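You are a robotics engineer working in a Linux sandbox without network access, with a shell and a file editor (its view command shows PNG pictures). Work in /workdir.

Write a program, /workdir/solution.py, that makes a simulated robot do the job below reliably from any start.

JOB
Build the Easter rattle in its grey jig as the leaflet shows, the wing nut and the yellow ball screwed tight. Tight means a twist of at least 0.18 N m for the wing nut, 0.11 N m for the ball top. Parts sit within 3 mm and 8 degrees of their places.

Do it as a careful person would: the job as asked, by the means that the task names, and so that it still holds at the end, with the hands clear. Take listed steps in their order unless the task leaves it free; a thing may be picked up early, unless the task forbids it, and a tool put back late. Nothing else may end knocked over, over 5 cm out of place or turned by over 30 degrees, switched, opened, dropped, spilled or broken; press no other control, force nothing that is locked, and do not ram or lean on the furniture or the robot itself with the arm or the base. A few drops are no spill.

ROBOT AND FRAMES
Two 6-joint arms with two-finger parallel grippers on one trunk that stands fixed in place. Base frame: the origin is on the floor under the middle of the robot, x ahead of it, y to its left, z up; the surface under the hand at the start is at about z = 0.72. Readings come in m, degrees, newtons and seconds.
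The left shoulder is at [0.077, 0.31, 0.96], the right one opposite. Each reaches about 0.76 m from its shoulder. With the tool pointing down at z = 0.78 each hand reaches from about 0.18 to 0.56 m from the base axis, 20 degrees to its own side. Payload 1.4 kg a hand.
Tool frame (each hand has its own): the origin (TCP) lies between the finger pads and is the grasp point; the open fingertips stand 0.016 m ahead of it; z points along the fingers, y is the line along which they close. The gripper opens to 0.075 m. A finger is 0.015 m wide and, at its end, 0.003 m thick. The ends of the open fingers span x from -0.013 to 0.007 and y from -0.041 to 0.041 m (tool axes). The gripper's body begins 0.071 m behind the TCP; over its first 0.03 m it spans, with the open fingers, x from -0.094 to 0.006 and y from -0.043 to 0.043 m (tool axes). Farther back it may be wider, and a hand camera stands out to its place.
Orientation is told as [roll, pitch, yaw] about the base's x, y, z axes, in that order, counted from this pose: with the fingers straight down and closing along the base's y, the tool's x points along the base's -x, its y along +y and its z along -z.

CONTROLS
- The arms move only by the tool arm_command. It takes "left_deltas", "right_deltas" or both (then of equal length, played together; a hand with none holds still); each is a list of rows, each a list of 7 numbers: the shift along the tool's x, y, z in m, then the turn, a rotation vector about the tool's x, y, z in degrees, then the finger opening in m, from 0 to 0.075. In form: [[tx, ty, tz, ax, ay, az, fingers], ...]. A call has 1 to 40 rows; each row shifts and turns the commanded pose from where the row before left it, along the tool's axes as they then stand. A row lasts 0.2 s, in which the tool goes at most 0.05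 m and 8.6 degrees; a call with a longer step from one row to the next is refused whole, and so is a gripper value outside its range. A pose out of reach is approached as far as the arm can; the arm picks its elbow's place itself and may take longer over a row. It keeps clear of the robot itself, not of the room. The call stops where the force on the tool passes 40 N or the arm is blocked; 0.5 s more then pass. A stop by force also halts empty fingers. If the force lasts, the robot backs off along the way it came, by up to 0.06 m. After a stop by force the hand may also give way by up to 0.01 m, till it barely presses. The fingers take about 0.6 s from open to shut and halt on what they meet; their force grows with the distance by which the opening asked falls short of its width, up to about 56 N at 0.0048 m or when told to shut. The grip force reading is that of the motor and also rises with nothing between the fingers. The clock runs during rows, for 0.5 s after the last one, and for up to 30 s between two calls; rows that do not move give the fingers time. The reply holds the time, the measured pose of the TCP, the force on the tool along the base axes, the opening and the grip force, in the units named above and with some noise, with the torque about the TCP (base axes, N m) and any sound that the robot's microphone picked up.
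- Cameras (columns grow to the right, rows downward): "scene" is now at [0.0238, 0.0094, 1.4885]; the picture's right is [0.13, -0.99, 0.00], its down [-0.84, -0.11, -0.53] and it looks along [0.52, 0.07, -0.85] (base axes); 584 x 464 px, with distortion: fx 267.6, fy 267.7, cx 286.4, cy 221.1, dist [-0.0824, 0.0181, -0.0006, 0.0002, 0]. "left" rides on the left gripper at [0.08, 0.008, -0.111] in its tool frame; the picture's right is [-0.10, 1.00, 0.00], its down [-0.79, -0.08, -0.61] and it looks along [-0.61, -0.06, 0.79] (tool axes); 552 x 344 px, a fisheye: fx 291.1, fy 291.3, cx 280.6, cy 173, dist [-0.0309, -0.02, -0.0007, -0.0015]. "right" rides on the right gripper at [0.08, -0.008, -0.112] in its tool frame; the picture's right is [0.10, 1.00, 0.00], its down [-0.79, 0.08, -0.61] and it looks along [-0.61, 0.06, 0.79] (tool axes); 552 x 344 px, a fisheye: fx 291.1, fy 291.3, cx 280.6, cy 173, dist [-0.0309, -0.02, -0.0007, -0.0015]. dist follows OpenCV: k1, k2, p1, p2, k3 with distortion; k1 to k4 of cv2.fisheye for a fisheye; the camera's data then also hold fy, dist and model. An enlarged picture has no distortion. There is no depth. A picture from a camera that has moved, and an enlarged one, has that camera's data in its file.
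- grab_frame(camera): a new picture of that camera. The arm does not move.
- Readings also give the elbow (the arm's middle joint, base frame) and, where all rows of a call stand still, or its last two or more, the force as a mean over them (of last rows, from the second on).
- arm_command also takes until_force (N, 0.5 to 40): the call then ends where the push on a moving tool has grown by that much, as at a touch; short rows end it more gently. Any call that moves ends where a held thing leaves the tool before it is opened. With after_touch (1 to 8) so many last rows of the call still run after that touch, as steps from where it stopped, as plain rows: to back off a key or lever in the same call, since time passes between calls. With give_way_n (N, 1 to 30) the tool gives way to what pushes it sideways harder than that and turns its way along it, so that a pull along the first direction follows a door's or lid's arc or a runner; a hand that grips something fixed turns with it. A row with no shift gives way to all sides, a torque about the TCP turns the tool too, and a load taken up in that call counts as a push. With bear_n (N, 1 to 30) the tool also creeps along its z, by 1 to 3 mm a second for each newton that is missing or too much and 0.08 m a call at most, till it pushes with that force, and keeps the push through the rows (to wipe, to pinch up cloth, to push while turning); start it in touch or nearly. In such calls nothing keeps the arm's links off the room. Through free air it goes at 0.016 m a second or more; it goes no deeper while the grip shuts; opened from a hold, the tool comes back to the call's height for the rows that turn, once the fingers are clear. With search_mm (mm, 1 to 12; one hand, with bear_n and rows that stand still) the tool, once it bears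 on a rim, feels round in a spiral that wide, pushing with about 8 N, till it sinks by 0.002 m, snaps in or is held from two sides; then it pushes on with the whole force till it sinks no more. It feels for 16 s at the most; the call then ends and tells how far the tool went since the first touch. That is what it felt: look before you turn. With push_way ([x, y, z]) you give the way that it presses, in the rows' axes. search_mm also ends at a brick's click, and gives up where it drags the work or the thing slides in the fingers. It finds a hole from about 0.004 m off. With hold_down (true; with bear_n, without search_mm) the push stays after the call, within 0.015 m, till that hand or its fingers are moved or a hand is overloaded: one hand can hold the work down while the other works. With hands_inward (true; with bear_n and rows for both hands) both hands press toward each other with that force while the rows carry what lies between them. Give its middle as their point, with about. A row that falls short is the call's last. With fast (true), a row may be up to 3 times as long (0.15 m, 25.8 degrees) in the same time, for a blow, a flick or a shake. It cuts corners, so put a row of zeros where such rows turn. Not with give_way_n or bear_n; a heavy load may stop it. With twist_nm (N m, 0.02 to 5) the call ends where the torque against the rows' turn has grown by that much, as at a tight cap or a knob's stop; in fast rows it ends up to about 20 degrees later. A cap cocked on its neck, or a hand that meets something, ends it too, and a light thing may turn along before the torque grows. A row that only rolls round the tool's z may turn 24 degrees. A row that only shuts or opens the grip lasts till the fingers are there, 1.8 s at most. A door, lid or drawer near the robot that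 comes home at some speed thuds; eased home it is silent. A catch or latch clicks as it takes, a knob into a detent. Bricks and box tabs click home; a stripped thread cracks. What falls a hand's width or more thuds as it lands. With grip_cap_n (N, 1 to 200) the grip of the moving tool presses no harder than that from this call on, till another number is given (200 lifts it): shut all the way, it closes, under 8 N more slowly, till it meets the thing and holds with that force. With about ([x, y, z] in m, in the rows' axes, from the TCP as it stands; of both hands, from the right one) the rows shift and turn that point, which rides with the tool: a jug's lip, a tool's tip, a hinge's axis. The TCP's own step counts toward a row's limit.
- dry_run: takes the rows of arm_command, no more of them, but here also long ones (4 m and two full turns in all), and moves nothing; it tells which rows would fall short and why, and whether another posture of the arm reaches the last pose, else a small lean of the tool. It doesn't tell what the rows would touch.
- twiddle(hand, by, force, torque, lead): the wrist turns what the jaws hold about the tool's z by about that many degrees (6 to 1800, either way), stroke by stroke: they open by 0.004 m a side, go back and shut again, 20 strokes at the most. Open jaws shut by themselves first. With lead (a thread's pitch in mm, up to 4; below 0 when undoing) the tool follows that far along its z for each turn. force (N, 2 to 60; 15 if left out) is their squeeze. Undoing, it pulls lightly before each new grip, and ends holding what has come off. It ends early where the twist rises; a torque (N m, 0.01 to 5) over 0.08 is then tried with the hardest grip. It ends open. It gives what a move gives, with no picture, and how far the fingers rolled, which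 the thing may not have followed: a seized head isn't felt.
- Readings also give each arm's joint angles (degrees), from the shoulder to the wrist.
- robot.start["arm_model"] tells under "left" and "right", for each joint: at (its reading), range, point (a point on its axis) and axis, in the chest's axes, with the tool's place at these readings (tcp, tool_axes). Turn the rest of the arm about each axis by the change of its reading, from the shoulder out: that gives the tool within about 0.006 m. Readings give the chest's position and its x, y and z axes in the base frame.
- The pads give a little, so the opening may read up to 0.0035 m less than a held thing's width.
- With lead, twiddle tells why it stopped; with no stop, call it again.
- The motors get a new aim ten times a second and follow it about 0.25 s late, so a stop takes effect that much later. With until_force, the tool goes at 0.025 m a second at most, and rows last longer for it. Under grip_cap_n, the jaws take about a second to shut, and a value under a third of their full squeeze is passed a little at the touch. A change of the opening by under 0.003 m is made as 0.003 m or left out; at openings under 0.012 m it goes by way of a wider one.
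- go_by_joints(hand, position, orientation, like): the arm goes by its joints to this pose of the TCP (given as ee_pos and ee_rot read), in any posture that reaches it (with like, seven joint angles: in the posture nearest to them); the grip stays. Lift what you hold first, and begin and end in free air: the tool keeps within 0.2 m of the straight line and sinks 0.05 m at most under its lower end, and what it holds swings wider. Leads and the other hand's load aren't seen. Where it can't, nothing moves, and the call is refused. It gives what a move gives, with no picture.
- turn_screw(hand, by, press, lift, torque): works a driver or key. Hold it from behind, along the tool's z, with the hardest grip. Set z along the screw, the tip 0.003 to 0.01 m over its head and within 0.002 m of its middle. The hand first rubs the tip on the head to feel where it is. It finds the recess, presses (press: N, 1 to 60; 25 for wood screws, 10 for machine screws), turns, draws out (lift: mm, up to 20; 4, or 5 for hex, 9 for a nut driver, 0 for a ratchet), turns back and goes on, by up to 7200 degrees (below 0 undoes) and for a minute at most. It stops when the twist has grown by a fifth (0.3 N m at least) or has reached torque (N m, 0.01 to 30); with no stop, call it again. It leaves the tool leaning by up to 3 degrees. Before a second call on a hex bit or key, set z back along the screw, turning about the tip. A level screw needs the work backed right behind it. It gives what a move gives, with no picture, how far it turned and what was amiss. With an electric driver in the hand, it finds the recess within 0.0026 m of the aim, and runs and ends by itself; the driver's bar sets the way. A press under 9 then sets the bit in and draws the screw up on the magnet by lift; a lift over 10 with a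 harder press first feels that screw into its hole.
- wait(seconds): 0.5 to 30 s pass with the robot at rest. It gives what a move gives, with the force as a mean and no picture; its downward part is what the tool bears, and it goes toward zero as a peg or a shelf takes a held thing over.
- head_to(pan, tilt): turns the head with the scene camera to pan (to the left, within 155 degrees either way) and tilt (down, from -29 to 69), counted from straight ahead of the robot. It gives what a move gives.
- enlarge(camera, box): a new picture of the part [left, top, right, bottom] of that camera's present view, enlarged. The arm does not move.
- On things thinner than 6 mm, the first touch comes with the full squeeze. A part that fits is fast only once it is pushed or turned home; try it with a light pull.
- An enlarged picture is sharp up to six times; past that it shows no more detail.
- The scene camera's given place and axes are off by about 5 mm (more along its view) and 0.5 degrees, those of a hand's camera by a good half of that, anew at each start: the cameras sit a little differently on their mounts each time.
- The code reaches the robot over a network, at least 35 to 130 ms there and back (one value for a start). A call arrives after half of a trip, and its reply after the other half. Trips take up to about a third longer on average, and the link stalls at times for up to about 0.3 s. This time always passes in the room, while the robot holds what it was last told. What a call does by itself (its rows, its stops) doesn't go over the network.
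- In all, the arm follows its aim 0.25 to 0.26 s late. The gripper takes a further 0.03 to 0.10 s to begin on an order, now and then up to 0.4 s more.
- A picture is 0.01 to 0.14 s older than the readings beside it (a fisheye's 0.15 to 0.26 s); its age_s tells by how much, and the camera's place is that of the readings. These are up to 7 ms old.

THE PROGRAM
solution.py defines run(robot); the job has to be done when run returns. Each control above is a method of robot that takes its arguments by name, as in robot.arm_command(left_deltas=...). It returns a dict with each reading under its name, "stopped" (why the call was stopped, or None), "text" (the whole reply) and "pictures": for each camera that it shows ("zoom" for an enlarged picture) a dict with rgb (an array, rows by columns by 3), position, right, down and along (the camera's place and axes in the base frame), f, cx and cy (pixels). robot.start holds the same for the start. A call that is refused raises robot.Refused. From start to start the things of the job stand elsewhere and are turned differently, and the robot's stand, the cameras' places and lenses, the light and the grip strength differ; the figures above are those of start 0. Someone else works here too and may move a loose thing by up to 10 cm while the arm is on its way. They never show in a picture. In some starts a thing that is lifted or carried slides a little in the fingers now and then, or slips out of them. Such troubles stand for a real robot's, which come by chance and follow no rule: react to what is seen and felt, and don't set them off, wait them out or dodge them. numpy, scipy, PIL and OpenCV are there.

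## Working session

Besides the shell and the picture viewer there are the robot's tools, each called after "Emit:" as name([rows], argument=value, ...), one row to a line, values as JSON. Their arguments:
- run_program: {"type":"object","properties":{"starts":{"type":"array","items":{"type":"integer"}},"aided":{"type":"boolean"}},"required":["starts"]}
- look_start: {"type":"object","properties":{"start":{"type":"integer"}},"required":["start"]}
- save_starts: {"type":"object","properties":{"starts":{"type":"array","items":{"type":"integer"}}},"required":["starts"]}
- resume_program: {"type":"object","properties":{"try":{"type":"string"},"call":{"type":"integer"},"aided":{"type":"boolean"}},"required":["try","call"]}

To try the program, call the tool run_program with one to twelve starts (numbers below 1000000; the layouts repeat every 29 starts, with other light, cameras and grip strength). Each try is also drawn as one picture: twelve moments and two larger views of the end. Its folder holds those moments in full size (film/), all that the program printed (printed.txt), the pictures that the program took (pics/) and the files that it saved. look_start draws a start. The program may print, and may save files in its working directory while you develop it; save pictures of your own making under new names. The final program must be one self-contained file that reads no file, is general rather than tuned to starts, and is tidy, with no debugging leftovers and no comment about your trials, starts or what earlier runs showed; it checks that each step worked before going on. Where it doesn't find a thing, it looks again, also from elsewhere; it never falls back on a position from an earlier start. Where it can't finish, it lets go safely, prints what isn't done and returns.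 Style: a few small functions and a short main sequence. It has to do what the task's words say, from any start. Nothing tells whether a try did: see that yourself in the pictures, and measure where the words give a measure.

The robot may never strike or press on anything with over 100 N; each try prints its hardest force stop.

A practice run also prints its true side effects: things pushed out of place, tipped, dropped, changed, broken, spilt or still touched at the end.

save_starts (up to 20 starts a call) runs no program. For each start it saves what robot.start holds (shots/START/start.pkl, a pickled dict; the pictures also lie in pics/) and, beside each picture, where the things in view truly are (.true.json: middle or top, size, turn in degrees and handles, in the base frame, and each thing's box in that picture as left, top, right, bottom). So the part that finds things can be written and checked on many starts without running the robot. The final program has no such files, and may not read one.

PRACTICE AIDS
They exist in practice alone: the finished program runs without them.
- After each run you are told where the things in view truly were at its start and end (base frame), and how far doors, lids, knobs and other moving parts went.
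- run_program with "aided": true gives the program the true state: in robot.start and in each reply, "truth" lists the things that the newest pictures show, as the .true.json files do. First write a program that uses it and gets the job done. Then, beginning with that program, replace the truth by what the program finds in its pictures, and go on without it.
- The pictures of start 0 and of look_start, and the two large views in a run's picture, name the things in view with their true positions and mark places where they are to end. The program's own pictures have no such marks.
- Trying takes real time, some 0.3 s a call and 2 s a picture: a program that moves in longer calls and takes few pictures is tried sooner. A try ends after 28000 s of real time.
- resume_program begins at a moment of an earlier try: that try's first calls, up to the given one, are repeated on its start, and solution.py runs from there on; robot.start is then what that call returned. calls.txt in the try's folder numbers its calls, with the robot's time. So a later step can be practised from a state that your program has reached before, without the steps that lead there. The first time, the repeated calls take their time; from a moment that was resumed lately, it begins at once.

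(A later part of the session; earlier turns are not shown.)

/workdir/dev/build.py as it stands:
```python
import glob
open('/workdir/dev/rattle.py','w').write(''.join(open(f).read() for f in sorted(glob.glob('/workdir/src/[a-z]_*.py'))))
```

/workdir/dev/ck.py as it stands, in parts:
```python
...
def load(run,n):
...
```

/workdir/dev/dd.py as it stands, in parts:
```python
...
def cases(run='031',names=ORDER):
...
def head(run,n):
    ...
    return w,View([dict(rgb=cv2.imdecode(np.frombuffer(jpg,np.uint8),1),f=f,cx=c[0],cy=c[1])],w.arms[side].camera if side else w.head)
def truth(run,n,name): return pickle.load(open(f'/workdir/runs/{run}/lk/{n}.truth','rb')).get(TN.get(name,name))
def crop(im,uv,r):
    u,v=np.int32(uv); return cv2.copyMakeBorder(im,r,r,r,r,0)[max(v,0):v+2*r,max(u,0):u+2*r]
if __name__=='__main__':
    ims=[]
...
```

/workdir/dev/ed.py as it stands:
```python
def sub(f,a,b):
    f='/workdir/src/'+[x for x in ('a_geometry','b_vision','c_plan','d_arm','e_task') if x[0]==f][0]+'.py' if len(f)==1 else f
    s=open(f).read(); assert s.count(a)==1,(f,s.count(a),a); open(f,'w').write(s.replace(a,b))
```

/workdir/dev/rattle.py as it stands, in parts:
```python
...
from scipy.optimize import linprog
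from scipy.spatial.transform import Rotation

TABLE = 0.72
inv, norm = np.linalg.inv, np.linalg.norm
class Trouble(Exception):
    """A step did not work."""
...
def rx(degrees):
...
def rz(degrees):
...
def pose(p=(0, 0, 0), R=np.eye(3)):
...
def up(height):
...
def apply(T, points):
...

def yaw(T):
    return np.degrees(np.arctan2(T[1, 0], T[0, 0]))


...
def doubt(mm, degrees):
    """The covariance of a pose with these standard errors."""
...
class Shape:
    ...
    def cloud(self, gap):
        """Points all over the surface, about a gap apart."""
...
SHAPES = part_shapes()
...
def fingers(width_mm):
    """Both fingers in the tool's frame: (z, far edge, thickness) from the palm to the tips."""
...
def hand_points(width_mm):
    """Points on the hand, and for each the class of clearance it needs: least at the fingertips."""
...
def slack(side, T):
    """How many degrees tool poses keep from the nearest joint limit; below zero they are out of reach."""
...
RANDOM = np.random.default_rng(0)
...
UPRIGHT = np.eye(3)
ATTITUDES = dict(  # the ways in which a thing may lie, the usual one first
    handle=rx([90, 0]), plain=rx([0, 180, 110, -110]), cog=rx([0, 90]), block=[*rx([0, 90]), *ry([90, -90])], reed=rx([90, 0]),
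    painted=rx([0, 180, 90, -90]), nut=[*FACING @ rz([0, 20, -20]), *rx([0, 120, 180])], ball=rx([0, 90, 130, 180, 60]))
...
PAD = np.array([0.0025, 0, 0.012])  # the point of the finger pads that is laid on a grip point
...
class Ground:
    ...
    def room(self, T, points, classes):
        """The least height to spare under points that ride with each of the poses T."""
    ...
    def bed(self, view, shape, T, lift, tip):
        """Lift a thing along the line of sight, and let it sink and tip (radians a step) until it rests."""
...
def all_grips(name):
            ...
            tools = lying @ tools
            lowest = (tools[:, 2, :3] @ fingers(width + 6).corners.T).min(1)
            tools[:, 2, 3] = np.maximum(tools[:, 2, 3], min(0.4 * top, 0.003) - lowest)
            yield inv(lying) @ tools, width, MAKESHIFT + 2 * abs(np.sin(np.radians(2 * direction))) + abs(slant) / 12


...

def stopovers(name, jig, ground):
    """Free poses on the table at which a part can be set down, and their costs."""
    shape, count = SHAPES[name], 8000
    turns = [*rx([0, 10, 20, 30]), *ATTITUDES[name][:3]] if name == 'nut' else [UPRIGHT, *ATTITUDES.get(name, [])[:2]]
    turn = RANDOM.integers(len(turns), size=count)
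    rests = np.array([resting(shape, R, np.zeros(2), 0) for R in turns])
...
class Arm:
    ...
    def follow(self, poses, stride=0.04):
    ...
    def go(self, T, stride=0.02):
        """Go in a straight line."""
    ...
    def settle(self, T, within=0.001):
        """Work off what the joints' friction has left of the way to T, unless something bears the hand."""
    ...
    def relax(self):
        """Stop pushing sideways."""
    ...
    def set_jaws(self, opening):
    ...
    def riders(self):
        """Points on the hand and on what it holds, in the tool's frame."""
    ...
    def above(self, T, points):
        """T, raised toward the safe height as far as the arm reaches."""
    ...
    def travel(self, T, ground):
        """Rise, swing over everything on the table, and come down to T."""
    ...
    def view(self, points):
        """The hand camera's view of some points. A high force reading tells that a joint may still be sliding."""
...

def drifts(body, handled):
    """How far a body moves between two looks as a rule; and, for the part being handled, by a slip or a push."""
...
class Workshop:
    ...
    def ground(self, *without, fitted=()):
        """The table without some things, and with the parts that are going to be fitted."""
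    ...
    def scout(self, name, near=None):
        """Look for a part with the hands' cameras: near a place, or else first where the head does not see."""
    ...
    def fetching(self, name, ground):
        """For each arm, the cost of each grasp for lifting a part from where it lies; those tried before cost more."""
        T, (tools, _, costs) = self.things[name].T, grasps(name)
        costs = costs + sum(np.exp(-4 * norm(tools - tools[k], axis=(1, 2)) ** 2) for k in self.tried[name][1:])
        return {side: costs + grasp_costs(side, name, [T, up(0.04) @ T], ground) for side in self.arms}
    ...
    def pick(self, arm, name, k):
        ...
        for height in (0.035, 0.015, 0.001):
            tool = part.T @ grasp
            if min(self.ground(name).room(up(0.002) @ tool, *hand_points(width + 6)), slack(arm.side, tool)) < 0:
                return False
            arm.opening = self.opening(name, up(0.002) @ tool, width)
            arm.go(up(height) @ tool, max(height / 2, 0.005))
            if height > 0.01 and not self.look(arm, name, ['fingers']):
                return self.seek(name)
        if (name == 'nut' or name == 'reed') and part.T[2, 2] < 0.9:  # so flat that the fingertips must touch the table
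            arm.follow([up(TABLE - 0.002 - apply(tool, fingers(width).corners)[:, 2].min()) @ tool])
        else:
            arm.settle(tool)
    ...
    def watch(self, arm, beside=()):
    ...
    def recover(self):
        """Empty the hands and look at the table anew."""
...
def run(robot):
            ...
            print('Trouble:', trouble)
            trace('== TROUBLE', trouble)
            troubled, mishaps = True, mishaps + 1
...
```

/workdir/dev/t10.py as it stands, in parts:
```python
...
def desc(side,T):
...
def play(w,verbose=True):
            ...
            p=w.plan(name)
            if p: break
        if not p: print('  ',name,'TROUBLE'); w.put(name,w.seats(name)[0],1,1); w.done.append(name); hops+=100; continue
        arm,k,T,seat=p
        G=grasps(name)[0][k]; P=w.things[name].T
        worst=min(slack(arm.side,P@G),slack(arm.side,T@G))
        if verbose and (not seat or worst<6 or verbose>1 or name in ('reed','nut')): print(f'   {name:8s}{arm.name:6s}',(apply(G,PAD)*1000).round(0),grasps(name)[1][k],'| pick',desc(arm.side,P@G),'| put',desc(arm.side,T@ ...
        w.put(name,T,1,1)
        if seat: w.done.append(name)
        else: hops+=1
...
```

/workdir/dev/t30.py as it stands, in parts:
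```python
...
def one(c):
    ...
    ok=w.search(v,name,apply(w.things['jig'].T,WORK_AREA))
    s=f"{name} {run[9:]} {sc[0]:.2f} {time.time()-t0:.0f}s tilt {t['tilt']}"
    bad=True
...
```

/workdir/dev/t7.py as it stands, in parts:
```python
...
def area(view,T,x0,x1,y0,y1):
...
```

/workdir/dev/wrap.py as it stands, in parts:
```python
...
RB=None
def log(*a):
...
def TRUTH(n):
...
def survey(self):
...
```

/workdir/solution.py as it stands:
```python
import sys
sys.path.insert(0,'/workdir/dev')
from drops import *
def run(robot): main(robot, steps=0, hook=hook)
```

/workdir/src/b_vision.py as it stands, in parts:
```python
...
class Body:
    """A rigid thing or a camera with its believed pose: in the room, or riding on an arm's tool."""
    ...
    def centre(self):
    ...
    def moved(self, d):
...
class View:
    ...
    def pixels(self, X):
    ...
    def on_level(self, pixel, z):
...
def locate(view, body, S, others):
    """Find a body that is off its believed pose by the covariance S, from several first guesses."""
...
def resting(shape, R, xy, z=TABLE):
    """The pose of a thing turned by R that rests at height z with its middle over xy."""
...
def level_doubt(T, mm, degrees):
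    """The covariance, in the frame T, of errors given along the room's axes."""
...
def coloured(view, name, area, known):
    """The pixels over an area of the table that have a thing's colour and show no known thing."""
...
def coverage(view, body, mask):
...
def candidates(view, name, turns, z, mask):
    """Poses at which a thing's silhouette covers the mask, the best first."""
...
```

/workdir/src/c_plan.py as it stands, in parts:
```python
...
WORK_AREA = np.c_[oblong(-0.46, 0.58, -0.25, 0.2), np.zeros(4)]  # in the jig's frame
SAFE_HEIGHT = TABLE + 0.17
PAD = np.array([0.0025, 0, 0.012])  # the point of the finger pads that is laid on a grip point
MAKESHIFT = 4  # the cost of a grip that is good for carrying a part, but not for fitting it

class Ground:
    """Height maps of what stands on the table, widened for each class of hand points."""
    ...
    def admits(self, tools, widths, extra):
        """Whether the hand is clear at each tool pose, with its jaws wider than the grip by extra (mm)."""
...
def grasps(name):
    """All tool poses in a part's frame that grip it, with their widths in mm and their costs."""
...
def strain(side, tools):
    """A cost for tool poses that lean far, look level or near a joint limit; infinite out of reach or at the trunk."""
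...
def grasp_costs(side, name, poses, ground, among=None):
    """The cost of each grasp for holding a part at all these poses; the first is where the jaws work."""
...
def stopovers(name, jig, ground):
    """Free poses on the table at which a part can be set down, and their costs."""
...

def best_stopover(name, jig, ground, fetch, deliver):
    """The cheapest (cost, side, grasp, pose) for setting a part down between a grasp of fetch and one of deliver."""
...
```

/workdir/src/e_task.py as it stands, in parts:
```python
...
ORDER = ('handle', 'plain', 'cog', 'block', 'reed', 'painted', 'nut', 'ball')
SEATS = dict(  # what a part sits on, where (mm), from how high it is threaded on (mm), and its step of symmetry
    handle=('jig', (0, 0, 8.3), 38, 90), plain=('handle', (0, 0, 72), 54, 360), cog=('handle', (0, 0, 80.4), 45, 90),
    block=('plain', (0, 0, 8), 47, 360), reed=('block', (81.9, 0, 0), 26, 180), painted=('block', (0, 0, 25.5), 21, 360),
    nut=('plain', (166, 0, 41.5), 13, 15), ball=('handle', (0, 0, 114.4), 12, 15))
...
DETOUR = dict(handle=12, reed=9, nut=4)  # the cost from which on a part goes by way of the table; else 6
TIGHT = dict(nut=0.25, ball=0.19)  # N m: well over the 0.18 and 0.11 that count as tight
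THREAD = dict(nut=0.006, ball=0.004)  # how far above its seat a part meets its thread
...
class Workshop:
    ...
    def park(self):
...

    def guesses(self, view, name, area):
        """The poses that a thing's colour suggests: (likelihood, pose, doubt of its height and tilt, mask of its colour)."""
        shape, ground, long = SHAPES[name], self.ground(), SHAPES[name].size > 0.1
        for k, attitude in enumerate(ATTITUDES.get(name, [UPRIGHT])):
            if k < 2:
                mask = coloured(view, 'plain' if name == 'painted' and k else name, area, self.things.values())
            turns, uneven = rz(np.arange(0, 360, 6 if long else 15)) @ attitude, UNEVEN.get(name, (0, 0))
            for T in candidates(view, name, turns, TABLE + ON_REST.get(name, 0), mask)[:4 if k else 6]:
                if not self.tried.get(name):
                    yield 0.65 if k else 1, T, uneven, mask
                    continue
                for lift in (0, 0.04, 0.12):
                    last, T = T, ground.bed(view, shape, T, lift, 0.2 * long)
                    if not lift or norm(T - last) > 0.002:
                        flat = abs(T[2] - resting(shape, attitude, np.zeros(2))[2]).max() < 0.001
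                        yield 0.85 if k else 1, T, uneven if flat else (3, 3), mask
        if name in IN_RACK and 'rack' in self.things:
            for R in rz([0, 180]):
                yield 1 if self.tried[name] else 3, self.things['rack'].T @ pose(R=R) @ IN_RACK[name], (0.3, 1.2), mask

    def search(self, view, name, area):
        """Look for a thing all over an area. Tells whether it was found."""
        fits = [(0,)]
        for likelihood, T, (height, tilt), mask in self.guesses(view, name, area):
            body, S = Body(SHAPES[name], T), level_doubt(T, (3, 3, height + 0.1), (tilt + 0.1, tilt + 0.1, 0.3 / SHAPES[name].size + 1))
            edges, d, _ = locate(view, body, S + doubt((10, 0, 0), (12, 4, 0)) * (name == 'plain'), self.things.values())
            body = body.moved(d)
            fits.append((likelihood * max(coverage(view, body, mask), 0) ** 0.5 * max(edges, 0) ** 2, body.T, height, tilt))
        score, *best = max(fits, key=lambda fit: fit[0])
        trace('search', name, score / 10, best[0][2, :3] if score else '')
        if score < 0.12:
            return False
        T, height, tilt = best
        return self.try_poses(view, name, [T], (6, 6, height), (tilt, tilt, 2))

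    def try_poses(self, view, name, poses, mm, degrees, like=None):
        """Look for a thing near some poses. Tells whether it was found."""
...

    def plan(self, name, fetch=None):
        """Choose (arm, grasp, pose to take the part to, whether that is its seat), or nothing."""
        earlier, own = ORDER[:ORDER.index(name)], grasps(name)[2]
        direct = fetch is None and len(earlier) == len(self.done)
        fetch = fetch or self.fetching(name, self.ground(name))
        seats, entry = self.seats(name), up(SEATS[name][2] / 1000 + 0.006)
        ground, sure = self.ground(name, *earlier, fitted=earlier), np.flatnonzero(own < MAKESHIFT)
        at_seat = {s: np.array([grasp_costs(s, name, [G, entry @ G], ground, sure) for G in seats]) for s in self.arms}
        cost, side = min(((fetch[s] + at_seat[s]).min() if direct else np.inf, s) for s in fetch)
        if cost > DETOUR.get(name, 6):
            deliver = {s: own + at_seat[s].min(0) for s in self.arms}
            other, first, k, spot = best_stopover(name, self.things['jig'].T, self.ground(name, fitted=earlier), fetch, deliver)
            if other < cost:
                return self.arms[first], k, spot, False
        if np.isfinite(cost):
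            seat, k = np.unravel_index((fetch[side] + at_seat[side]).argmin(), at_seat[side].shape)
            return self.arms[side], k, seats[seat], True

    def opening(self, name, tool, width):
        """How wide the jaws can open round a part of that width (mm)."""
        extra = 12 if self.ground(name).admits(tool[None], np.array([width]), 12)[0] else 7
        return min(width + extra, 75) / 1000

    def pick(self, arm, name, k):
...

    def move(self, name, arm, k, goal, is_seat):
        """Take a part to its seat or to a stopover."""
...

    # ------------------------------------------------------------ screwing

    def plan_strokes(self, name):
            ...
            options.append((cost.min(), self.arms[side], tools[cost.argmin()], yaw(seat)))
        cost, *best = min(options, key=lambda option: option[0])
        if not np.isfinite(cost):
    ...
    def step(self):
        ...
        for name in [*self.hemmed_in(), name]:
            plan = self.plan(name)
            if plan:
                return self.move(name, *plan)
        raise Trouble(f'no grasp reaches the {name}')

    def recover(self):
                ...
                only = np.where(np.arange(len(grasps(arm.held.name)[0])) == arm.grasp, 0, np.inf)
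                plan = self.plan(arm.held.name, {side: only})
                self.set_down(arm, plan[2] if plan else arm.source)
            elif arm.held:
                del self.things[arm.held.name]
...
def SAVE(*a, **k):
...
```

View /tmp/a.png

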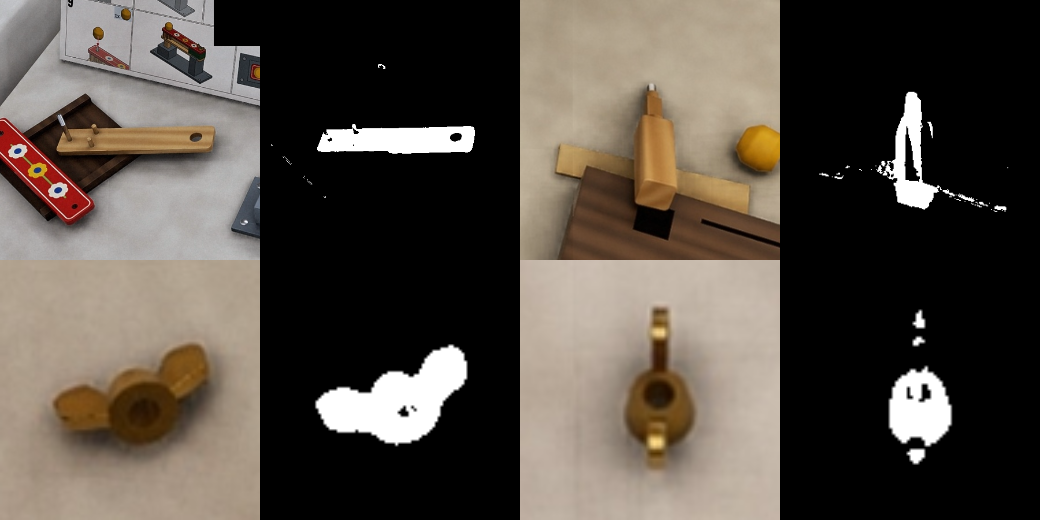

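```bash
cd /workdir/dev; export PYTHONPATH=.:$PYTHONPATH OMP_NUM_THREADS=1 OPENBLAS_NUM_THREADS=1; python - <<'EOF'
from ed import sub
sub('b','handle=((25, .42, .25), (37, .8, 1))','handle=((25, .33, .25), (39, .8, 1.2))')
sub('c','''        R, middle, points = T[:3, :3], apply(T, shape.middle), np.r_[shape.corners, shape.cloud(0.004)] - shape.middle
        pixel, z = view.pixels(middle), middle[2] + lift
''','''        R, centre = T[:3, :3], shape.cloud(0.004).mean(0)
        points = np.r_[shape.corners, shape.cloud(0.004)] - centre
        pixel, z = view.pixels(apply(T, centre)), apply(T, centre)[2] + lift
''')
sub('c','''        return pose(view.on_level(pixel, z), R) @ pose(-shape.middle)''','''        return pose(view.on_level(pixel, z), R) @ pose(-centre)''')
sub('e','''                for lift in (0, 0.04, 0.12):
                    last, T = T, ground.bed(view, shape, T, lift, 0.2 * long)
                    if not lift or norm(T - last) > 0.002:
                        flat = abs(T[2] - resting(shape, attitude, np.zeros(2))[2]).max() < 0.001
                        yield 0.85 if k else 1, T, uneven if flat else (3, 3), mask
''','''                beds = [ground.bed(view, shape, T, lift, tip * long) for lift, tip in ((0, 0), (0, 0.2), (0.04, 0.2), (0.12, 0))]
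                for T in {tuple(T[2].round(3)): T for T in beds}.values():
                    flat = abs(T[2] - resting(shape, attitude, np.zeros(2))[2]).max() < 0.001
                    yield 0.85 if k else 1, T, uneven if flat else (3, 3), mask
''')
EOF
python build.py; time python t30.py handle reed painted plain nut; python t9.py
```

```text
handle 30 0.03 3s tilt 112
handle 39 0.18 3s tilt 8 / 8 err [ 13.  -6. -13.]
plain 30 0.48 7s tilt 110 / 107 err [7. 2. 4.]
plain 32 0.46 8s tilt 19 / 20 err [ 2.  6. -4.]
plain 34 0.57 9s tilt 6 / 5 err [ 6.  1. -2.]
plain 42 0.36 8s tilt 110 / 110 err [ 6. -2. -1.]
reed 29 0.56 4s tilt 90 / 90 err [ 24. -13. -29.]
reed 30 0.19 2s tilt 90 / 90 err [-16. 753.   0.]
reed 33 0.75 3s tilt 85 / 85 err [ 4. -2. -5.]
reed 36 0.05 3s tilt 1
painted 42 0.41 6s tilt 0 / 7 err [ 5. -2.  1.]
nut 30 0.31 4s tilt 120 / 104 err [-3.  2.  1.]
nut 33 0.05 4s tilt 120
nut 36 0.02 4s tilt 0
handle good [20 31 32 43 43 45 45 48 52]
plain good [45 46 51 53 55 55 55 58]
cog good []
block good []
reed good [53 58 60 68 73 74 78 82]
painted good [40 48 48 49 52 52 52 53 54 56 62]
nut good [26 27 30 34 34 42 48]
ball good []
1 14.4s jig:0.6 painted:0.43 block:0.68 ball:0.48 rack:0.57 plain:0.57 cog:0.39 handle:0.64 reed:1.78 nut:0.41
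    plain[-1  2  2]y-1 tilt 23 23 missing set()
2 17.8s jig:0.47 painted:0.44 block:0.77 ball:0.77 rack:0.72 plain:0.49 cog:0.43 handle:0.46 reed:1.43 nut:0.41
    handle[3 0 0]y1 plain[-3  4  0]y1 painted[-3  1  0]y1 reed[5 0 0]y1 ball[2 4 0]y42 nut[-4  0  1]y-1 rack[ 4 -1  0]y1 rest[-4  2  0]y1 tilt 5 5 missing set()
3 12.7s jig:0.54 painted:0.46 block:0.68 ball:0.83 rack:0.71 plain:0.42 cog:0.44 handle:0.89 reed:0.97 nut:0.51
    plain[ 6  2 -1]y-0 painted[5 3 0]y-1 tilt 24 20 missing set()
4 13.7s jig:0.38 painted:0.45 block:0.58 ball:0.79 rack:0.63 plain:0.57 cog:0.38 handle:0.58 reed:1.41 nut:0.61
    handle[-3 -1  0]y-0 plain[2 2 0]y0 painted[3 2 0]y-1 reed[-3 -1  0]y-1 rack[-3 -1  0]y-1 tilt 1 0 missing set()
5 13.7s jig:0.36 painted:0.45 block:0.78 ball:0.8 rack:0.7 plain:0.56 cog:0.36 handle:0.7 reed:1.67 nut:0.34
    plain[ 1  2 -1]y0 reed[ -2 -12   0]y0 tilt 5 6 missing set()
6 13.5s jig:0.46 painted:0.49 block:0.82 ball:0.85 rack:0.63 plain:0.48 cog:0.44 handle:0.68 reed:1.8 nut:0.37
    plain[0 1 0]y0 tilt 2 3 missing set()
7 12.7s jig:0.52 painted:0.41 block:0.65 ball:0.75 rack:0.67 plain:0.56 cog:0.37 handle:0.68 reed:1.23 nut:0.34
    plain[0 2 0]y1 tilt 6 7 missing set()
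8 12.8s jig:0.31 painted:0.38 block:0.71 ball:0.73 rack:0.73 plain:0.35 cog:0.35 handle:0.63 reed:1.16 nut:0.4
    handle[-2 -3  0]y-2 plain[2 1 1]y0 reed[ 2 13  0]y-1 tilt 3 2 missing set()
9 14.8s jig:0.3 painted:0.46 block:0.81 ball:0.85 rack:0.59 plain:0.55 cog:0.5 handle:0.58 reed:1.78 nut:0.34
    handle[ 3 -2  0]y1 plain[-3  2  0]y1 reed[ 4 -2  0]y1 rack[ 3 -2  0]y0 tilt 0 0 missing set()
10 13.4s jig:0.6 painted:0.39 block:0.72 ball:0.8 rack:0.67 plain:0.57 cog:0.44 handle:0.65 reed:1.76 nut:0.39
    plain[3 1 1]y-0 painted[ 3  2 -1]y-0 tilt 22 23 missing set()
12 13.2s jig:0.31 painted:0.45 block:0.68 ball:0.75 rack:0.72 plain:0.45 cog:0.49 handle:0.59 reed:2.17 nut:0.42
    plain[ 1  1 -1]y1 painted[0 3 0]y0 tilt 5 5 missing set()
13 11.5s jig:0.3 painted:0.4 block:0.76 ball:0.81 rack:0.62 plain:0.49 cog:0.41 handle:0.56 reed:1.54 nut:0.0
    plain[ 4 -4  0]y-1 painted[ 6 -3 -1]y-0 block[-3 -1  0]y-1 reed[-1  8  0]y-1 rack[-3  2  0]y179 tilt 10 9 missing {'nut'}
real	2m42.644s
user	5m11.534s
sys	0m3.614s
```

```bash
cd /workdir/dev; export PYTHONPATH=.:$PYTHONPATH OMP_NUM_THREADS=1 OPENBLAS_NUM_THREADS=1; cat > /tmp/e6.py <<'EOF'
from ed import sub
s=open('/workdir/src/e_task.py').read()
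a=s.index('    def guesses(self'); b=s.index('    def try_poses(')
s=s[:a]+'''    def guesses(self, view, name, area):
        """The poses that a thing's colour suggests: (likelihood, pose, what it lies on, mask of its colour)."""
        shape, ground, long = SHAPES[name], self.ground(), SHAPES[name].size > 0.1
        for k, attitude in enumerate(ATTITUDES.get(name, [UPRIGHT])):
            if k < 2:
                mask = coloured(view, 'plain' if name == 'painted' and k else name, area, self.things.values())
            turns = rz(np.arange(0, 360, 6 if long else 15)) @ attitude
            for T in candidates(view, name, turns, TABLE + ON_REST.get(name, 0), mask)[:4 if k else 6]:
                if not self.tried.get(name):
                    yield 0.65 if k else 1, T, 'table', mask
                    continue
                beds = [ground.bed(view, shape, T, lift, tip * long) for lift, tip in ((0, 0), (0, 0.2), (0.04, 0.2), (0.12, 0))]
                for T in {tuple(T[2].round(3)): T for T in beds}.values():
                    flat = abs(T[2] - resting(shape, attitude, np.zeros(2))[2]).max() < 0.001
                    yield 0.85 if k else 1, T, 'table' if flat else 'things', mask
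        if name in IN_RACK and 'rack' in self.things:
            for R in rz([0, 180]):
                yield 1 if self.tried[name] else 3, self.things['rack'].T @ pose(R=R) @ IN_RACK[name], 'rack', mask

    def search(self, view, name, area):
        """Look for a thing all over an area. Tells whether it was found; the more attempts at it, the surer it must be."""
        shape, fits = SHAPES[name], [(0,)]
        for likelihood, T, bed, mask in self.guesses(view, name, area):
            aside, height, tilt = dict(table=(3, *UNEVEN.get(name, (0, 0))), things=(3, 3, 3), rack=(0.8, 0.3, 1.2))[bed]
            S = level_doubt(T, (aside, aside, height), (tilt, tilt, 1 + 0.3 / shape.size))
            S += doubt((10, 1, 1), (12, 4, 1)) if name == 'plain' else doubt(0.5, 0.1)
            edges, d, _ = locate(view, Body(shape, T), S, self.things.values())
            body = Body(shape, T).moved(d)
            score = likelihood * max(coverage(view, body, mask), 0) ** 0.5 * max(edges, 0) ** 2
            fits.append((score, [body.T], (2 * aside, 2 * aside, height), (tilt, tilt, 2), bed))
        score, *best = max(fits, key=lambda fit: fit[0])
        trace('search', name, score / 10, best[0][0][2, :3] if score else '')
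        return score > min(0.12 + 0.02 * len(self.tried.get(name, ())), 0.24) and self.try_poses(view, name, *best)

'''+s[b:]
a=s.index('    def plan(self'); b=s.index('    def opening(')
s=s[:a]+'''    def plan(self, name, fetch=None):
        """Choose the legs (side, grasp, pose) of a part's way, and tell whether they end at its seat."""
        earlier, own, jig = ORDER[:ORDER.index(name)], grasps(name)[2], self.things['jig'].T
        due = fetch is None and len(earlier) == len(self.done)
        fetch = fetch or self.fetching(name, self.ground(name))
        seats, entry = self.seats(name), up(SEATS[name][2] / 1000 + 0.006)
        ground, sure = self.ground(name, *earlier, fitted=earlier), np.flatnonzero(own < MAKESHIFT)
        at_seat = {s: np.array([grasp_costs(s, name, [G, entry @ G], ground, sure) for G in seats]) for s in self.arms}
        deliver = {s: own + at_seat[s].min(0) for s in self.arms}
        to_seat = lambda side, k: (side, k, seats[at_seat[side][:, k].argmin()])
        ways = [(np.inf, [], False)]
        for side in fetch if due else ():
            cost = fetch[side] + at_seat[side].min(0)
            ways.append((cost.min(), [to_seat(side, cost.argmin())], True))
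        if cheapest(ways)[0] > DETOUR.get(name, 6):
            cost, leg = best_stopover(self.things[name], jig, self.ground(name, fitted=earlier), fetch, deliver)
            ways.append((cost, [leg], False))
        if cheapest(ways)[0] > 2 * HANDOVER and due and SHAPES[name].size > 0.1:
            cost, leg, second = best_handover(name, jig, fetch, deliver)
            ways.append((cost + HANDOVER, [leg, to_seat(-leg[0], second)], True))
        return cheapest(ways)[1:]

'''+s[b:]
a=s.index('    def move(self'); b=s.index('    # ------------------------------------------------------------ screwing')
s=s[:a]+'''    def hand_over(self, giver, spot, k):
        """Hold a part out for the other hand, which takes it by a grasp."""
        part, taker = giver.held, self.arms[-giver.side]
        grasp, width, _ = (column[k] for column in grasps(part.name))
        giver.travel(spot @ inv(part.local), self.ground())
        taker.opening = min(width / 1000 + 0.024, 0.075)
        taker.travel(part.T @ grasp @ up(-STAND_OFF), self.ground())
        self.look_round(taker)
        for back in (0.04, 0.025):
            taker.go(part.T @ grasp @ up(-back), 0.01)
            self.look(taker, part.name, ['fingers'])
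        taker.go(part.T @ grasp, 0.005)
        taker.settle(part.T @ grasp)
        taker.set_jaws(0)
        if abs(taker.width * 1000 - width) < min(4, width - 1):
            self.put(part.name, part.T, 2, 2.5, taker, part.name)
            taker.held, taker.grasp, taker.source, giver.held = part, k, giver.source, None
        free = taker if giver.held else giver
        free.set_jaws(free.width + 0.02)
        free.go(free.tool @ up(-STAND_OFF), 0.01)
        free.park(self.pan, self.ground())
        if giver.held:
            raise Trouble(f'the {part.name} was not handed over')

    def move(self, name, legs, to_seat):
        """Take a part to its seat or to a stopover."""
        side, k, goal = legs[0]
        self.tried[name].append(k)
        if not self.pick(self.arms[side], name, k):
            return
        SAVE(self, 'picked', legs=legs, to_seat=to_seat)
        for leg in legs[1:]:
            self.hand_over(self.arms[side], goal, leg[1])
            side, _, goal = leg
        arm = self.arms[side]
        if not to_seat:
            return self.set_down(arm, goal)
        self.thread_on(arm, goal)
        arm.relax()
        self.release(arm)
        self.inspect(arm, name)

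'''+s[b:]
open('/workdir/src/e_task.py','w').write(s)
sub('e','''            plan = self.plan(name)
            if plan:
                return self.move(name, *plan)
''','''            legs, to_seat = self.plan(name)
            if legs:
                return self.move(name, legs, to_seat)
''')
sub('e','''                plan = self.plan(arm.held.name, {side: only})
                self.set_down(arm, plan[2] if plan else arm.source)
''','''                legs, _ = self.plan(arm.held.name, {side: only})
                self.set_down(arm, legs[0][2] if legs else arm.source)
''')
sub('e','cost, *best = min(options, key=lambda option: option[0])','cost, *best = cheapest(options)')
sub('e','TIGHT = dict(','HANDOVER = 7  # the cost of passing a part from hand to hand\nTIGHT = dict(')
sub('a','from scipy.spatial.transform','from scipy.spatial import cKDTree\nfrom scipy.spatial.transform')
sub('c','MAKESHIFT = 4 ','STAND_OFF = 0.1  # from how far a hand reaches for what the other holds\nMAKESHIFT = 4 ')
s=open('/workdir/src/c_plan.py').read()
a=s.index('def best_stopover(')
s=s[:a]+'''def cheapest(options):
    return min(options, key=lambda option: option[0])


def shortlist(cost):
    """Some of the cheapest grasps."""
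    return np.argsort(cost + 2 * RANDOM.random(len(cost)))[:min(np.isfinite(cost).sum(), 25)]


def best_stopover(part, jig, ground, fetch, deliver):
    """The cheapest (cost, (side, grasp, pose)) for setting a part down between a grasp of fetch and one of deliver."""
    tools, widths, own = grasps(part.name)
    spots, total = stopovers(part.name, jig, ground)
    bare, ups = Ground(jig, []), (inv(jig) @ spots)[:, 2].round(4)

    def options(costs):
        """For each spot the best cost, side and grasp. A skew grip is no good for tipping the part."""
        best = np.tile([np.inf, 0, 0], (len(spots), 1))
        for upward, (side, cost) in itertools.product(np.unique(ups, axis=0), costs.items()):
            cost = cost + 10 * (own - MAKESHIFT).clip(0) * (1 - upward[:3] @ part.T[2, :3])
            rows, k = np.flatnonzero((ups == upward).all(1)), np.flatnonzero(np.isfinite(cost))
            at = spots[rows[0]] @ tools[k]
            cost[k[(at[:, 2, 2] > -0.17) | ~bare.admits(at, widths[k], 12)]] = np.inf
            k = shortlist(cost)
            if len(k):
                at = spots[rows, None] @ tools[k]
                sums = cost[k] + np.maximum(strain(side, at), strain(side, up(0.04) @ at))
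                found = np.c_[sums.min(1), np.full(len(rows), side), k[sums.argmin(1)]]
                best[rows] = np.where(found[:, :1] < best[rows, :1], found, best[rows])
        return best

    first, second = options(fetch), options(deliver)
    total = total + first[:, 0] + np.minimum(second[:, 0], 30)
    for n in np.argsort(total)[:np.isfinite(total).sum()]:
        k = np.int32([first[n, 2], second[n, 2]] if np.isfinite(second[n, 0]) else [first[n, 2]])
        if ground.admits(spots[n] @ tools[k], widths[k], 14).all():
            return total[n], (int(first[n, 1]), k[0], spots[n])
    return np.inf, None


def best_handover(name, jig, fetch, deliver):
    """The cheapest (cost, (side, grasp, pose), second grasp) for passing a part to the other hand in the air."""
    tools, widths, _ = grasps(name)
    places, turns = RANDOM.uniform([-0.15, -0.2, 0.2], [0.3, -0.08, 0.3], (6000, 3)), RANDOM.normal(size=(6000, 4))
    spots = jig @ pose(places, Rotation.from_quat(turns).as_matrix()) @ pose(-SHAPES[name].middle)
    spots = spots[(spots[:, 2, :3] @ SHAPES[name].corners.T).min(1) + spots[:, 2, 3] > SAFE_HEIGHT]

    def holders(side, costs):
        """Some grasps, each with the hand's points and its cost at every spot; the hand keeps to its own side."""
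        for k in shortlist(costs[side]):
            at = spots @ tools[k]
            cost = np.maximum(strain(side, at), strain(side, at @ up(-STAND_OFF))) + costs[side][k]
            yield k, cKDTree(apply(tools[k], hand_points(widths[k] + 24)[0])), np.where(side * at[:, 1, 2] < -0.2, cost, np.inf)

    ways = [(np.inf, (1, 0, None), 0)]
    for side in fetch:
        for (a, giver, first), (b, taker, second) in itertools.product(holders(side, fetch), holders(-side, deliver)):
            if not giver.count_neighbors(taker, 0.02):
                ways.append(((first + second).min(), (side, a, spots[(first + second).argmin()]), b))
    return cheapest(ways)
'''
open('/workdir/src/c_plan.py','w').write(s)
EOF
python /tmp/e6.py; python build.py; python - <<'EOF'
s=open('t10.py').read()
s=s.replace("            if p: break\n        if not p:","            if p[0]: break\n        if not p[0]:").replace("        arm,k,T,seat=p\n","        legs,seat=p; s_,k,T=legs[0]; arm=w.arms[s_]\n        if len(legs)>1: print('   HANDOVER',name)\n").replace("        w.put(name,T,1,1)\n        if seat","        w.put(name,legs[-1][2],1,1)\n        if seat")
open('t10.py','w').write(s)
EOF
cat > t33.py <<'EOF'
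"""plans for dropped parts"""
from dd import *
from t10 import desc
import time
from multiprocessing import Pool
def one(c):
    run,n,name=c
    w,v=head(run,n); t=truth(run,n,name); TR=pickle.load(open(f'/workdir/runs/{run}/lk/{n}.truth','rb'))
    if t['centre'][2]<.5 or t['tilt'] in (0,180) and name in('cog','block','ball','painted'): return ''
    off=lambda k: (w.things[k].centre[:3,3]-TR[TN[k]]['centre'])*1000
    for k in ORDER:
        if k in w.things and (norm(off(k))>15 or k=='reed' and abs(TR[TN[k]]['tilt']-np.degrees(np.arccos(w.things[k].T[2,2])))>30): del w.things[k]
    w.tried[name]=[0]
    if not w.search(v,name,apply(w.things['jig'].T,WORK_AREA)) or norm(off(name))>20: return ''
    for k in ORDER[:ORDER.index(name)]: w.put(k,w.seats(k)[0],1,1); w.done.append(k)
    s=f"{name} {run[9:]} {t['tilt']}:"; C=[]; ch=cheapest
    r.cheapest=lambda o:(C.append([round(x[0],1) for x in o[1:5]]),ch(o))[1]
    for _ in range(4):
        t0=time.time(); legs,seat=w.plan(name)
        if not legs: return s+' NONE'
        s+=f" {'H' if len(legs)>1 else 'D' if seat else 'S'}{min(C[-1])}"
        if not seat: s+=f"({grasps(name)[2][legs[0][1]]:.0f},{np.degrees(np.arccos(legs[0][2][2,2].clip(-1,1))):.0f})"
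        if len(legs)>1: s+=f" {time.time()-t0:.0f}s "+' / '.join(desc(l[0],legs[0][2]@grasps(name)[0][l[1]]) for l in legs)
        w.put(name,legs[-1][2],1,1)
        if seat: break
    return s
if __name__=='__main__':
    print('\n'.join(x for x in Pool(2).map(one,cases(names=sys.argv[1:] or ORDER)) if x))
EOF
time python t33.py
```

```text
multiprocessing.pool.RemoteTraceback: 
"""
Traceback (most recent call last):
  File "/workdir/dev/t33.py", line 19, in one
    t0=time.time(); legs,seat=w.plan(name)
                              ~~~~~~^^^^^^
  File "/workdir/dev/wrap.py", line 74, in g
    log('==',nm,*[x if isinstance(x,(str,int,np.integer)) else getattr(x,'name','') for x in a]); return f(self,*a,**k)
                                                                                                         ~^^^^^^^^^^^^^
  File "/workdir/dev/rattle.py", line 1370, in plan
    earlier, own, jig = ORDER[:ORDER.index(name)], grasps(name)[2], self.things['jig'].T
                                                   ~~~~~~^^^^^^
  File "/workdir/dev/rattle.py", line 750, in grasps
    clear = [(T, width, cost) for tools, width, cost in all_grips(name) for T in tools if holds(name, T, width)]
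                                                        ~~~~~~~~~^^^^^^
  File "/workdir/dev/rattle.py", line 739, in all_grips
    tools, width = jaws_round(name, inv(lying) @ frame, np.arange(130, 235, 5), 0.011)
                   ~~~~~~~~~~^^^^^^^^^^^^^^^^^^^^^^^^^^^^^^^^^^^^^^^^^^^^^^^^^^^^^^^^^
  File "/workdir/dev/rattle.py", line 726, in jaws_round
    return pose(apply(frame, [(span.min() + span.max()) / 2, 0, 0]) - R @ PAD, R), round(np.ptp(span) * 1000)
                               ~~~~~~~~^^
ValueError: zero-size array to reduction operation minimum which has no identity
"""

The above exception was the direct cause of the following exception:

Traceback (most recent call last):
  File "/workdir/dev/t33.py", line 28, in <module>
    print('\n'.join(x for x in Pool(2).map(one,cases(names=sys.argv[1:] or ORDER)) if x))
                               ~~~~~~~~~~~^^^^^^^^^^^^^^^^^^^^^^^^^^^^^^^^^^^^^^^^
ValueError: zero-size array to reduction operation minimum which has no identity

real	2m11.504s
user	3m42.666s
sys	0m3.801s
```

```bash
cd /workdir/dev; export PYTHONPATH=.:$PYTHONPATH OMP_NUM_THREADS=1 OPENBLAS_NUM_THREADS=1; python - <<'EOF'
from ed import sub
sub('c','''        top = apply(lying, shape.corners)[:, 2].max()
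''','''        x, _, z = apply(lying, shape.cloud(0.002)).T
        top = z[abs(x) < 0.03].max()
''')
EOF
python build.py; time python t33.py
```

```text
handle 29 90: D7.8
handle 31 90: S10.0(0,90) D6.1
handle 33 110: S9.2(0,90) D4.9
handle 34 90: NONE
handle 35 90: S9.0(0,90) D5.4
handle 36 113: S9.2(0,90) D4.9
handle 37 90: S13.4(0,90) D7.8
handle 38 108: S10.4(0,90) D6.4
handle 39 8: D1.0
handle 42 0: D0.3
plain 29 3: S3.1(1,0) D1.3
plain 30 110: H20.7 1s lean 53 xz 0.3 sl 27 / lean 59 xz -0.2 sl 38
plain 31 6: D1.1
plain 32 19: S10.5(4,0) D3.9
plain 33 0: D0.4
plain 34 6: S6.5(4,0) D1.0
plain 35 3: S3.0(0,0) D1.3
plain 36 7: D0.3
plain 37 0: D6.1
plain 38 0: S3.5(1,0) D1.3
plain 39 0: S7.9(4,0) D1.5
plain 42 110: S51.3(4,180) H21.4 1s lean 65 xz 0.1 sl 14 / lean 44 xz -0.1 sl 41
block 33 90: S38.7(3,90) S36.1(3,90) S36.2(3,90) S36.1(3,90)
block 34 90: S9.9(3,0) D1.1
block 36 90: S10.1(3,0) D1.1
block 39 90: S11.0(3,0) D1.2
reed 31 90: NONE
reed 32 90: S37.8(4,90) S37.9(4,90) S37.8(4,90) S37.9(4,90)
reed 33 85: NONE
reed 34 90: NONE
reed 35 0: D5.7
reed 37 90: S42.0(4,90) S38.4(4,90) S38.1(4,90) S38.1(4,90)
reed 38 90: NONE
reed 39 90: H46.3 1s lean 49 xz 0.7 sl 2 / lean 72 xz 0.2 sl 16
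reed 42 90: NONE
painted 33 14: D4.7
nut 29 90: S16.9(5,90) S3.7(0,30) D0.5
nut 30 120: S5.1(0,30) D0.5
nut 31 90: S16.5(6,90) S3.9(0,30) D0.5
nut 32 90: S7.6(4,30) D0.6
nut 34 90: S7.6(4,30) D0.5
nut 37 0: D0.4
nut 38 90: S18.9(7,90) S3.5(0,30) D0.5
nut 39 90: S14.5(5,30) D0.6
ball 29 127: S9.1(0,90) D4.9
ball 30 90: S8.5(0,90) D5.1
ball 32 90: D0.1
ball 37 90: NONE
real	2m58.371s
user	5m19.173s
sys	0m4.682s
```

```bash
cd /workdir/dev; export PYTHONPATH=.:$PYTHONPATH OMP_NUM_THREADS=1 OPENBLAS_NUM_THREADS=1; python - <<'EOF'
from ed import sub
sub('e','''def drifts(body, handled):''','''def is_flat(part):
    """Whether a part lies so flat that the fingertips have to touch what it lies on."""
    return part.name in ('nut', 'reed') and abs(part.T[2, 2]) < 0.9


def drifts(body, handled):''')
sub('e','''        T, (tools, _, costs) = self.things[name].T, grasps(name)
''','''        T, (tools, _, costs) = up(0.002 * is_flat(self.things[name])) @ self.things[name].T, grasps(name)
''')
sub('e','''            tool = part.T @ grasp
            if min(self.ground(name).room(up(0.002) @ tool, *hand_points(width + 6)), slack(arm.side, tool)) < 0:
                return False
            arm.opening = self.opening(name, up(0.002) @ tool, width)
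''','''            tool, leeway = part.T @ grasp, up(0.005 if is_flat(part) else 0.002)
            if min(self.ground(name).room(leeway @ tool, *hand_points(width + 6)), slack(arm.side, tool)) < 0:
                return False
            arm.opening = self.opening(name, leeway @ tool, width)
''')
sub('e','''        if (name == 'nut' or name == 'reed') and part.T[2, 2] < 0.9:  # so flat that the fingertips must touch the table
            arm.follow([up(TABLE - 0.002 - apply(tool, fingers(width).corners)[:, 2].min()) @ tool])
''','''        if is_flat(part):
            arm.follow([up(lowest(part.T, part.shape) - lowest(tool, fingers(width)) - 0.002) @ tool])
''')
sub('a','''def yaw(T):''','''def lowest(T, shape):
    """The height of a shape's lowest point at each of the poses T."""
    return (T[..., 2, :3] @ shape.corners.T).min(-1) + T[..., 2, 3]


def yaw(T):''')
sub('c','''            lowest = (tools[:, 2, :3] @ fingers(width + 6).corners.T).min(1)
            tools[:, 2, 3] = np.maximum(tools[:, 2, 3], min(0.4 * top, 0.003) - lowest)
''','''            tools[:, 2, 3] += (min(0.2 * top, 0.002) - lowest(tools, fingers(width + 6))).clip(0)
''')
sub('c','spots[(spots[:, 2, :3] @ SHAPES[name].corners.T).min(1) + spots[:, 2, 3] > SAFE_HEIGHT]','spots[lowest(spots, SHAPES[name]) > SAFE_HEIGHT]')
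EOF
python build.py; cat > t34.py <<'EOF'
from dd import *
from t10 import desc
name,st=sys.argv[1:3]
run,n,_=[c for c in cases(names=[name]) if c[0].endswith(st)][0]
w,v=head(run,n); w.tried[name]=[0]; w.things.pop(name,0)
w.search(v,name,apply(w.things['jig'].T,WORK_AREA))
for k in ORDER[:ORDER.index(name)]: w.put(k,w.seats(k)[0],1,1); w.done.append(k)
bh=best_handover
def spy(name,jig,fetch,deliver):
    G,W,C=grasps(name)
    for s in (1,-1):
        for t,c in (('f',fetch[s]),('d',deliver[s])): print(s,t,np.isfinite(c).sum(),[(round(float(c[k]),1),int(apply(G[k],PAD)[0]*1000),np.int32(G[k][:3,2]*10).tolist(),int(G[k][0,0]*10)) for k in np.argsort(c)[:5] if np.isfinite(c[k])])
        D=[cKDTree(apply(G[a],hand_points(W[a]+24)[0])).query(apply(G[b],hand_points(W[b]+24)[0]))[0].min()*1000 for a in shortlist(fetch[s]) for b in shortlist(deliver[-s])]
        if D: print('  dist',np.percentile(D,[50,75,90,100]))
    return bh(name,jig,fetch,deliver)
r.best_handover=spy
w.plan(name)
EOF
python t34.py reed 32; python t34.py reed 31
```

```text
1 f 0 []
1 d 102 [(2.5, 0, [6, 0, -7], -7), (2.5, 0, [-6, 0, -7], 7), (2.6, 0, [-7, 0, -7], 7), (2.6, 0, [7, 0, -7], -7), (2.6, -15, [6, 0, -7], -7)]
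-1 f 13 [(4.0, 0, [2, -9, 0], -9), (4.0, 0, [3, -9, 0], -9), (4.0, 0, [1, -9, 0], -9), (4.1, 0, [0, -9, 0], -9), (4.3, 0, [0, -10, 0], -10)]
-1 d 8 [(7.2, 0, [-9, 0, -4], 4), (7.2, 0, [9, 0, -4], -4), (8.4, 15, [9, 0, -4], -4), (8.4, -15, [-9, 0, -4], 4), (8.7, 15, [9, 0, -3], -3)]
  dist [ 0.77  1.02  4.6  25.71]
1 f 1 [(7.5, 0, [7, -6, 0], -6)]
1 d 119 [(1.0, 0, [-5, 0, -8], 8), (1.0, 0, [5, 0, -8], -8), (1.3, 0, [-5, 0, -8], 8), (1.3, 0, [5, 0, -8], -8), (1.4, -15, [4, 0, -8], -8)]
  dist [0.68 0.75 0.94 1.32]
-1 f 33 [(4.0, 0, [-2, -9, 0], 9), (4.0, 0, [2, -9, 0], -9), (4.0, 0, [1, -9, 0], -9), (4.0, 0, [-3, -9, 0], 9), (4.0, 0, [-1, -9, 0], 9)]
-1 d 98 [(1.0, 0, [-5, 0, -8], 8), (1.0, 0, [5, 0, -8], -8), (1.3, 0, [-5, 0, -8], 8), (1.3, 0, [5, 0, -8], -8), (1.4, 15, [-5, 0, -8], 8)]
  dist [ 0.74  0.99  4.7  30.32]
```

```bash
cd /workdir/dev; export PYTHONPATH=.:$PYTHONPATH OMP_NUM_THREADS=1 OPENBLAS_NUM_THREADS=1; python - <<'EOF'
from ed import sub
sub('c','''    ways = (range(0, 180, 15), (-25, 0, 25)) if shape.size < 0.1 else ((0, 90), (0,))
    for attitude, direction, slant in itertools.product(ATTITUDES.get(name, []), *ways):
        lying = resting(shape, attitude, np.zeros(2), 0)
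        x, _, z = apply(lying, shape.cloud(0.002)).T
        top = z[abs(x) < 0.03].max()
''','''    ways = ([0], range(0, 180, 15), (-25, 0, 25)) if shape.length < 0.1 else ((-0.04, 0.04), [90], [0])
    for attitude, shift, direction, slant in itertools.product(ATTITUDES[name] if name != 'handle' else [], *ways):
        lying = resting(shape, attitude, np.array([shift, 0]), 0)
        x, _, z = apply(lying, shape.cloud(0.002)).T
        top = z[abs(x) < 0.01].max()
''')
sub('c','''def shortlist(cost):
    """Some of the cheapest grasps."""
    return np.argsort(cost + 2 * RANDOM.random(len(cost)))[:min(np.isfinite(cost).sum(), 25)]
''','''def shortlist(cost, spread):
    """Some of the grasps that are within a spread of the cheapest."""
    return np.argsort(cost + spread * RANDOM.random(len(cost)))[:min(np.isfinite(cost).sum(), 25)]
''')
sub('c','k = shortlist(cost)','k = shortlist(cost, 2)')
sub('c','shortlist(costs[side])','shortlist(costs[side], 15)')
EOF
python build.py; time python t33.py reed nut plain | grep -v -E "plain.* [0-9]:"
```

```text
plain 30 110: H19.8 1s lean 53 xz 0.3 sl 27 / lean 59 xz -0.2 sl 41
plain 32 19: S12.0(4,0) D3.9
plain 42 110: S49.1(4,180) H19.5 1s lean 58 xz -0.0 sl 38 / lean 58 xz -0.3 sl 33
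reed 31 90: H14.2 1s lean 40 xz 0.0 sl 49 / lean 43 xz -0.0 sl 44
reed 32 90: H19.4 1s lean 46 xz 0.1 sl 41 / lean 51 xz -0.4 sl 42
reed 33 85: NONE
reed 34 90: NONE
reed 35 0: D5.8
reed 37 90: H16.9 1s lean 55 xz 0.0 sl 31 / lean 47 xz -0.4 sl 33
reed 38 90: H14.8 1s lean 42 xz -0.0 sl 34 / lean 51 xz -0.3 sl 36
reed 39 90: H14.4 1s lean 47 xz 0.1 sl 40 / lean 45 xz -0.3 sl 49
reed 42 90: NONE
nut 29 90: S16.6(6,90) S3.6(0,30) D0.5
nut 30 120: S5.2(0,30) D0.5
nut 31 90: S16.6(6,90) S3.8(0,30) D0.6
nut 32 90: S7.6(4,30) D0.6
nut 34 90: S7.7(4,30) D0.5
nut 37 0: D0.4
nut 38 90: S18.2(7,90) S3.5(0,30) D0.5
nut 39 90: S14.4(5,30) D0.5
real	1m53.353s
user	3m32.122s
sys	0m2.929s
```

```bash
cd /workdir/dev; export PYTHONPATH=.:$PYTHONPATH OMP_NUM_THREADS=1 OPENBLAS_NUM_THREADS=1; python - <<'EOF'
from ed import sub
sub('c','''def stopovers(name, jig, ground):
    """Free poses on the table at which a part can be set down, and their costs."""
    shape, count = SHAPES[name], 8000
    turns = [*rx([0, 10, 20, 30]), *ATTITUDES[name][:3]] if name == 'nut' else [UPRIGHT, *ATTITUDES.get(name, [])[:2]]
''','''def stopovers(part, jig, ground):
    """Free poses on the table at which a part can be set down, and their costs. Small parts right themselves."""
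    shape, count, turns = part.shape, 8000, [UPRIGHT]
    if part.T[2, 2] < 0.8:
        turns += [*ATTITUDES[part.name][:3], *rx([10, 20, 30] * (shape.size < 0.1).item())]
''')
sub('c','stopovers(part.name, jig, ground)','stopovers(part, jig, ground)')
sub('c','''        turns += [*ATTITUDES[part.name][:3], *rx([10, 20, 30] * (shape.size < 0.1).item())]
''','''        turns += [*ATTITUDES[part.name][:3], *[rx(a) for a in (10, 20, 30) if shape.size < 0.1]]
''')
EOF
python build.py; python t33.py block ball
cat > drops2.py <<'EOF'
"""drop parts from low, recover them as far as possible without the rattle"""
import wrap
from wrap import *
def drop(w,name,g,turn=0):
    f=w.fetching(name,w.ground(name)); s=min(f,key=lambda s:f[s].min()); arm=w.arms[s]
    if not np.isfinite(f[s].min()) or not w.pick(arm,name,f[s].argmin()): return
    w.tried[name].append(0)
    arm.go(up(g.uniform(0.01,0.04))@arm.tool)
    if turn:
        c=w.things[name].centre; T=max((up(.03)@c@pose(R=rx(a))@inv(c)@arm.tool for a in (turn,-turn)),key=lambda T:slack(s,T)); arm.go(up(.03)@arm.tool); arm.go(T)
    arm.set_jaws(0.075); arm.held=None; del w.things[name]
    arm.go(arm.above(arm.tool,arm.riders())); return True
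def hook(w,x):
    g=np.random.default_rng(1); w.survey()
    for name,turn in (('reed',0),('nut',0),('plain',65)):
        try:
            if name not in w.things or not drop(w,name,g,turn): continue
            for _ in range(4):
                if name not in w.things: w.survey(); w.scout(name)
                log('RESULT',name,name in w.things and (w.things[name].centre[:3,3]*1000,np.round(w.things[name].T[2,:3]*100)),TRUTH(name))
                if name not in w.things or w.things[name].T[2,2]>.9: break
                keep=dict(w.things); w.done=list(ORDER[:ORDER.index(name)]) if name!='nut' else []
                for k in w.done: w.things[k]=Body(SHAPES[k],w.seats(k)[0],name=k)
                legs,seat=w.plan(name); w.things=keep; w.done=[]
                log('LEGS',len(legs),seat)
                if not legs: break
                if len(legs)==1: w.move(name,legs,False); continue
                a=w.arms[legs[0][0]]; w.tried[name].append(legs[0][1])
                if w.pick(a,name,legs[0][1]):
                    w.hand_over(a,legs[0][2],legs[1][1]); w.watch(w.arms[legs[1][0]]); log('HANDED',w.things[name].centre[:3,3]*1000,TRUTH(name)); w.recover()
        except (Trouble,wrap.RB.Refused) as e:
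            log('== TROUBLE',e)
            try: w.recover()
            except Trouble: pass
EOF
sed -i 's/from drops import/from drops2 import/' ../solution.py; python -c "import drops2"
```

```text
block 33 90: S38.7(3,90) S8.6(3,20) D1.4
block 34 90: S7.8(3,20) D1.4
block 36 90: S8.4(3,20) D1.3
block 39 90: S8.6(3,20) D1.4
ball 29 127: S9.4(0,90) D4.9
ball 30 90: S5.1(0,30) D0.6
ball 32 90: D0.1
ball 37 90: NONE
```

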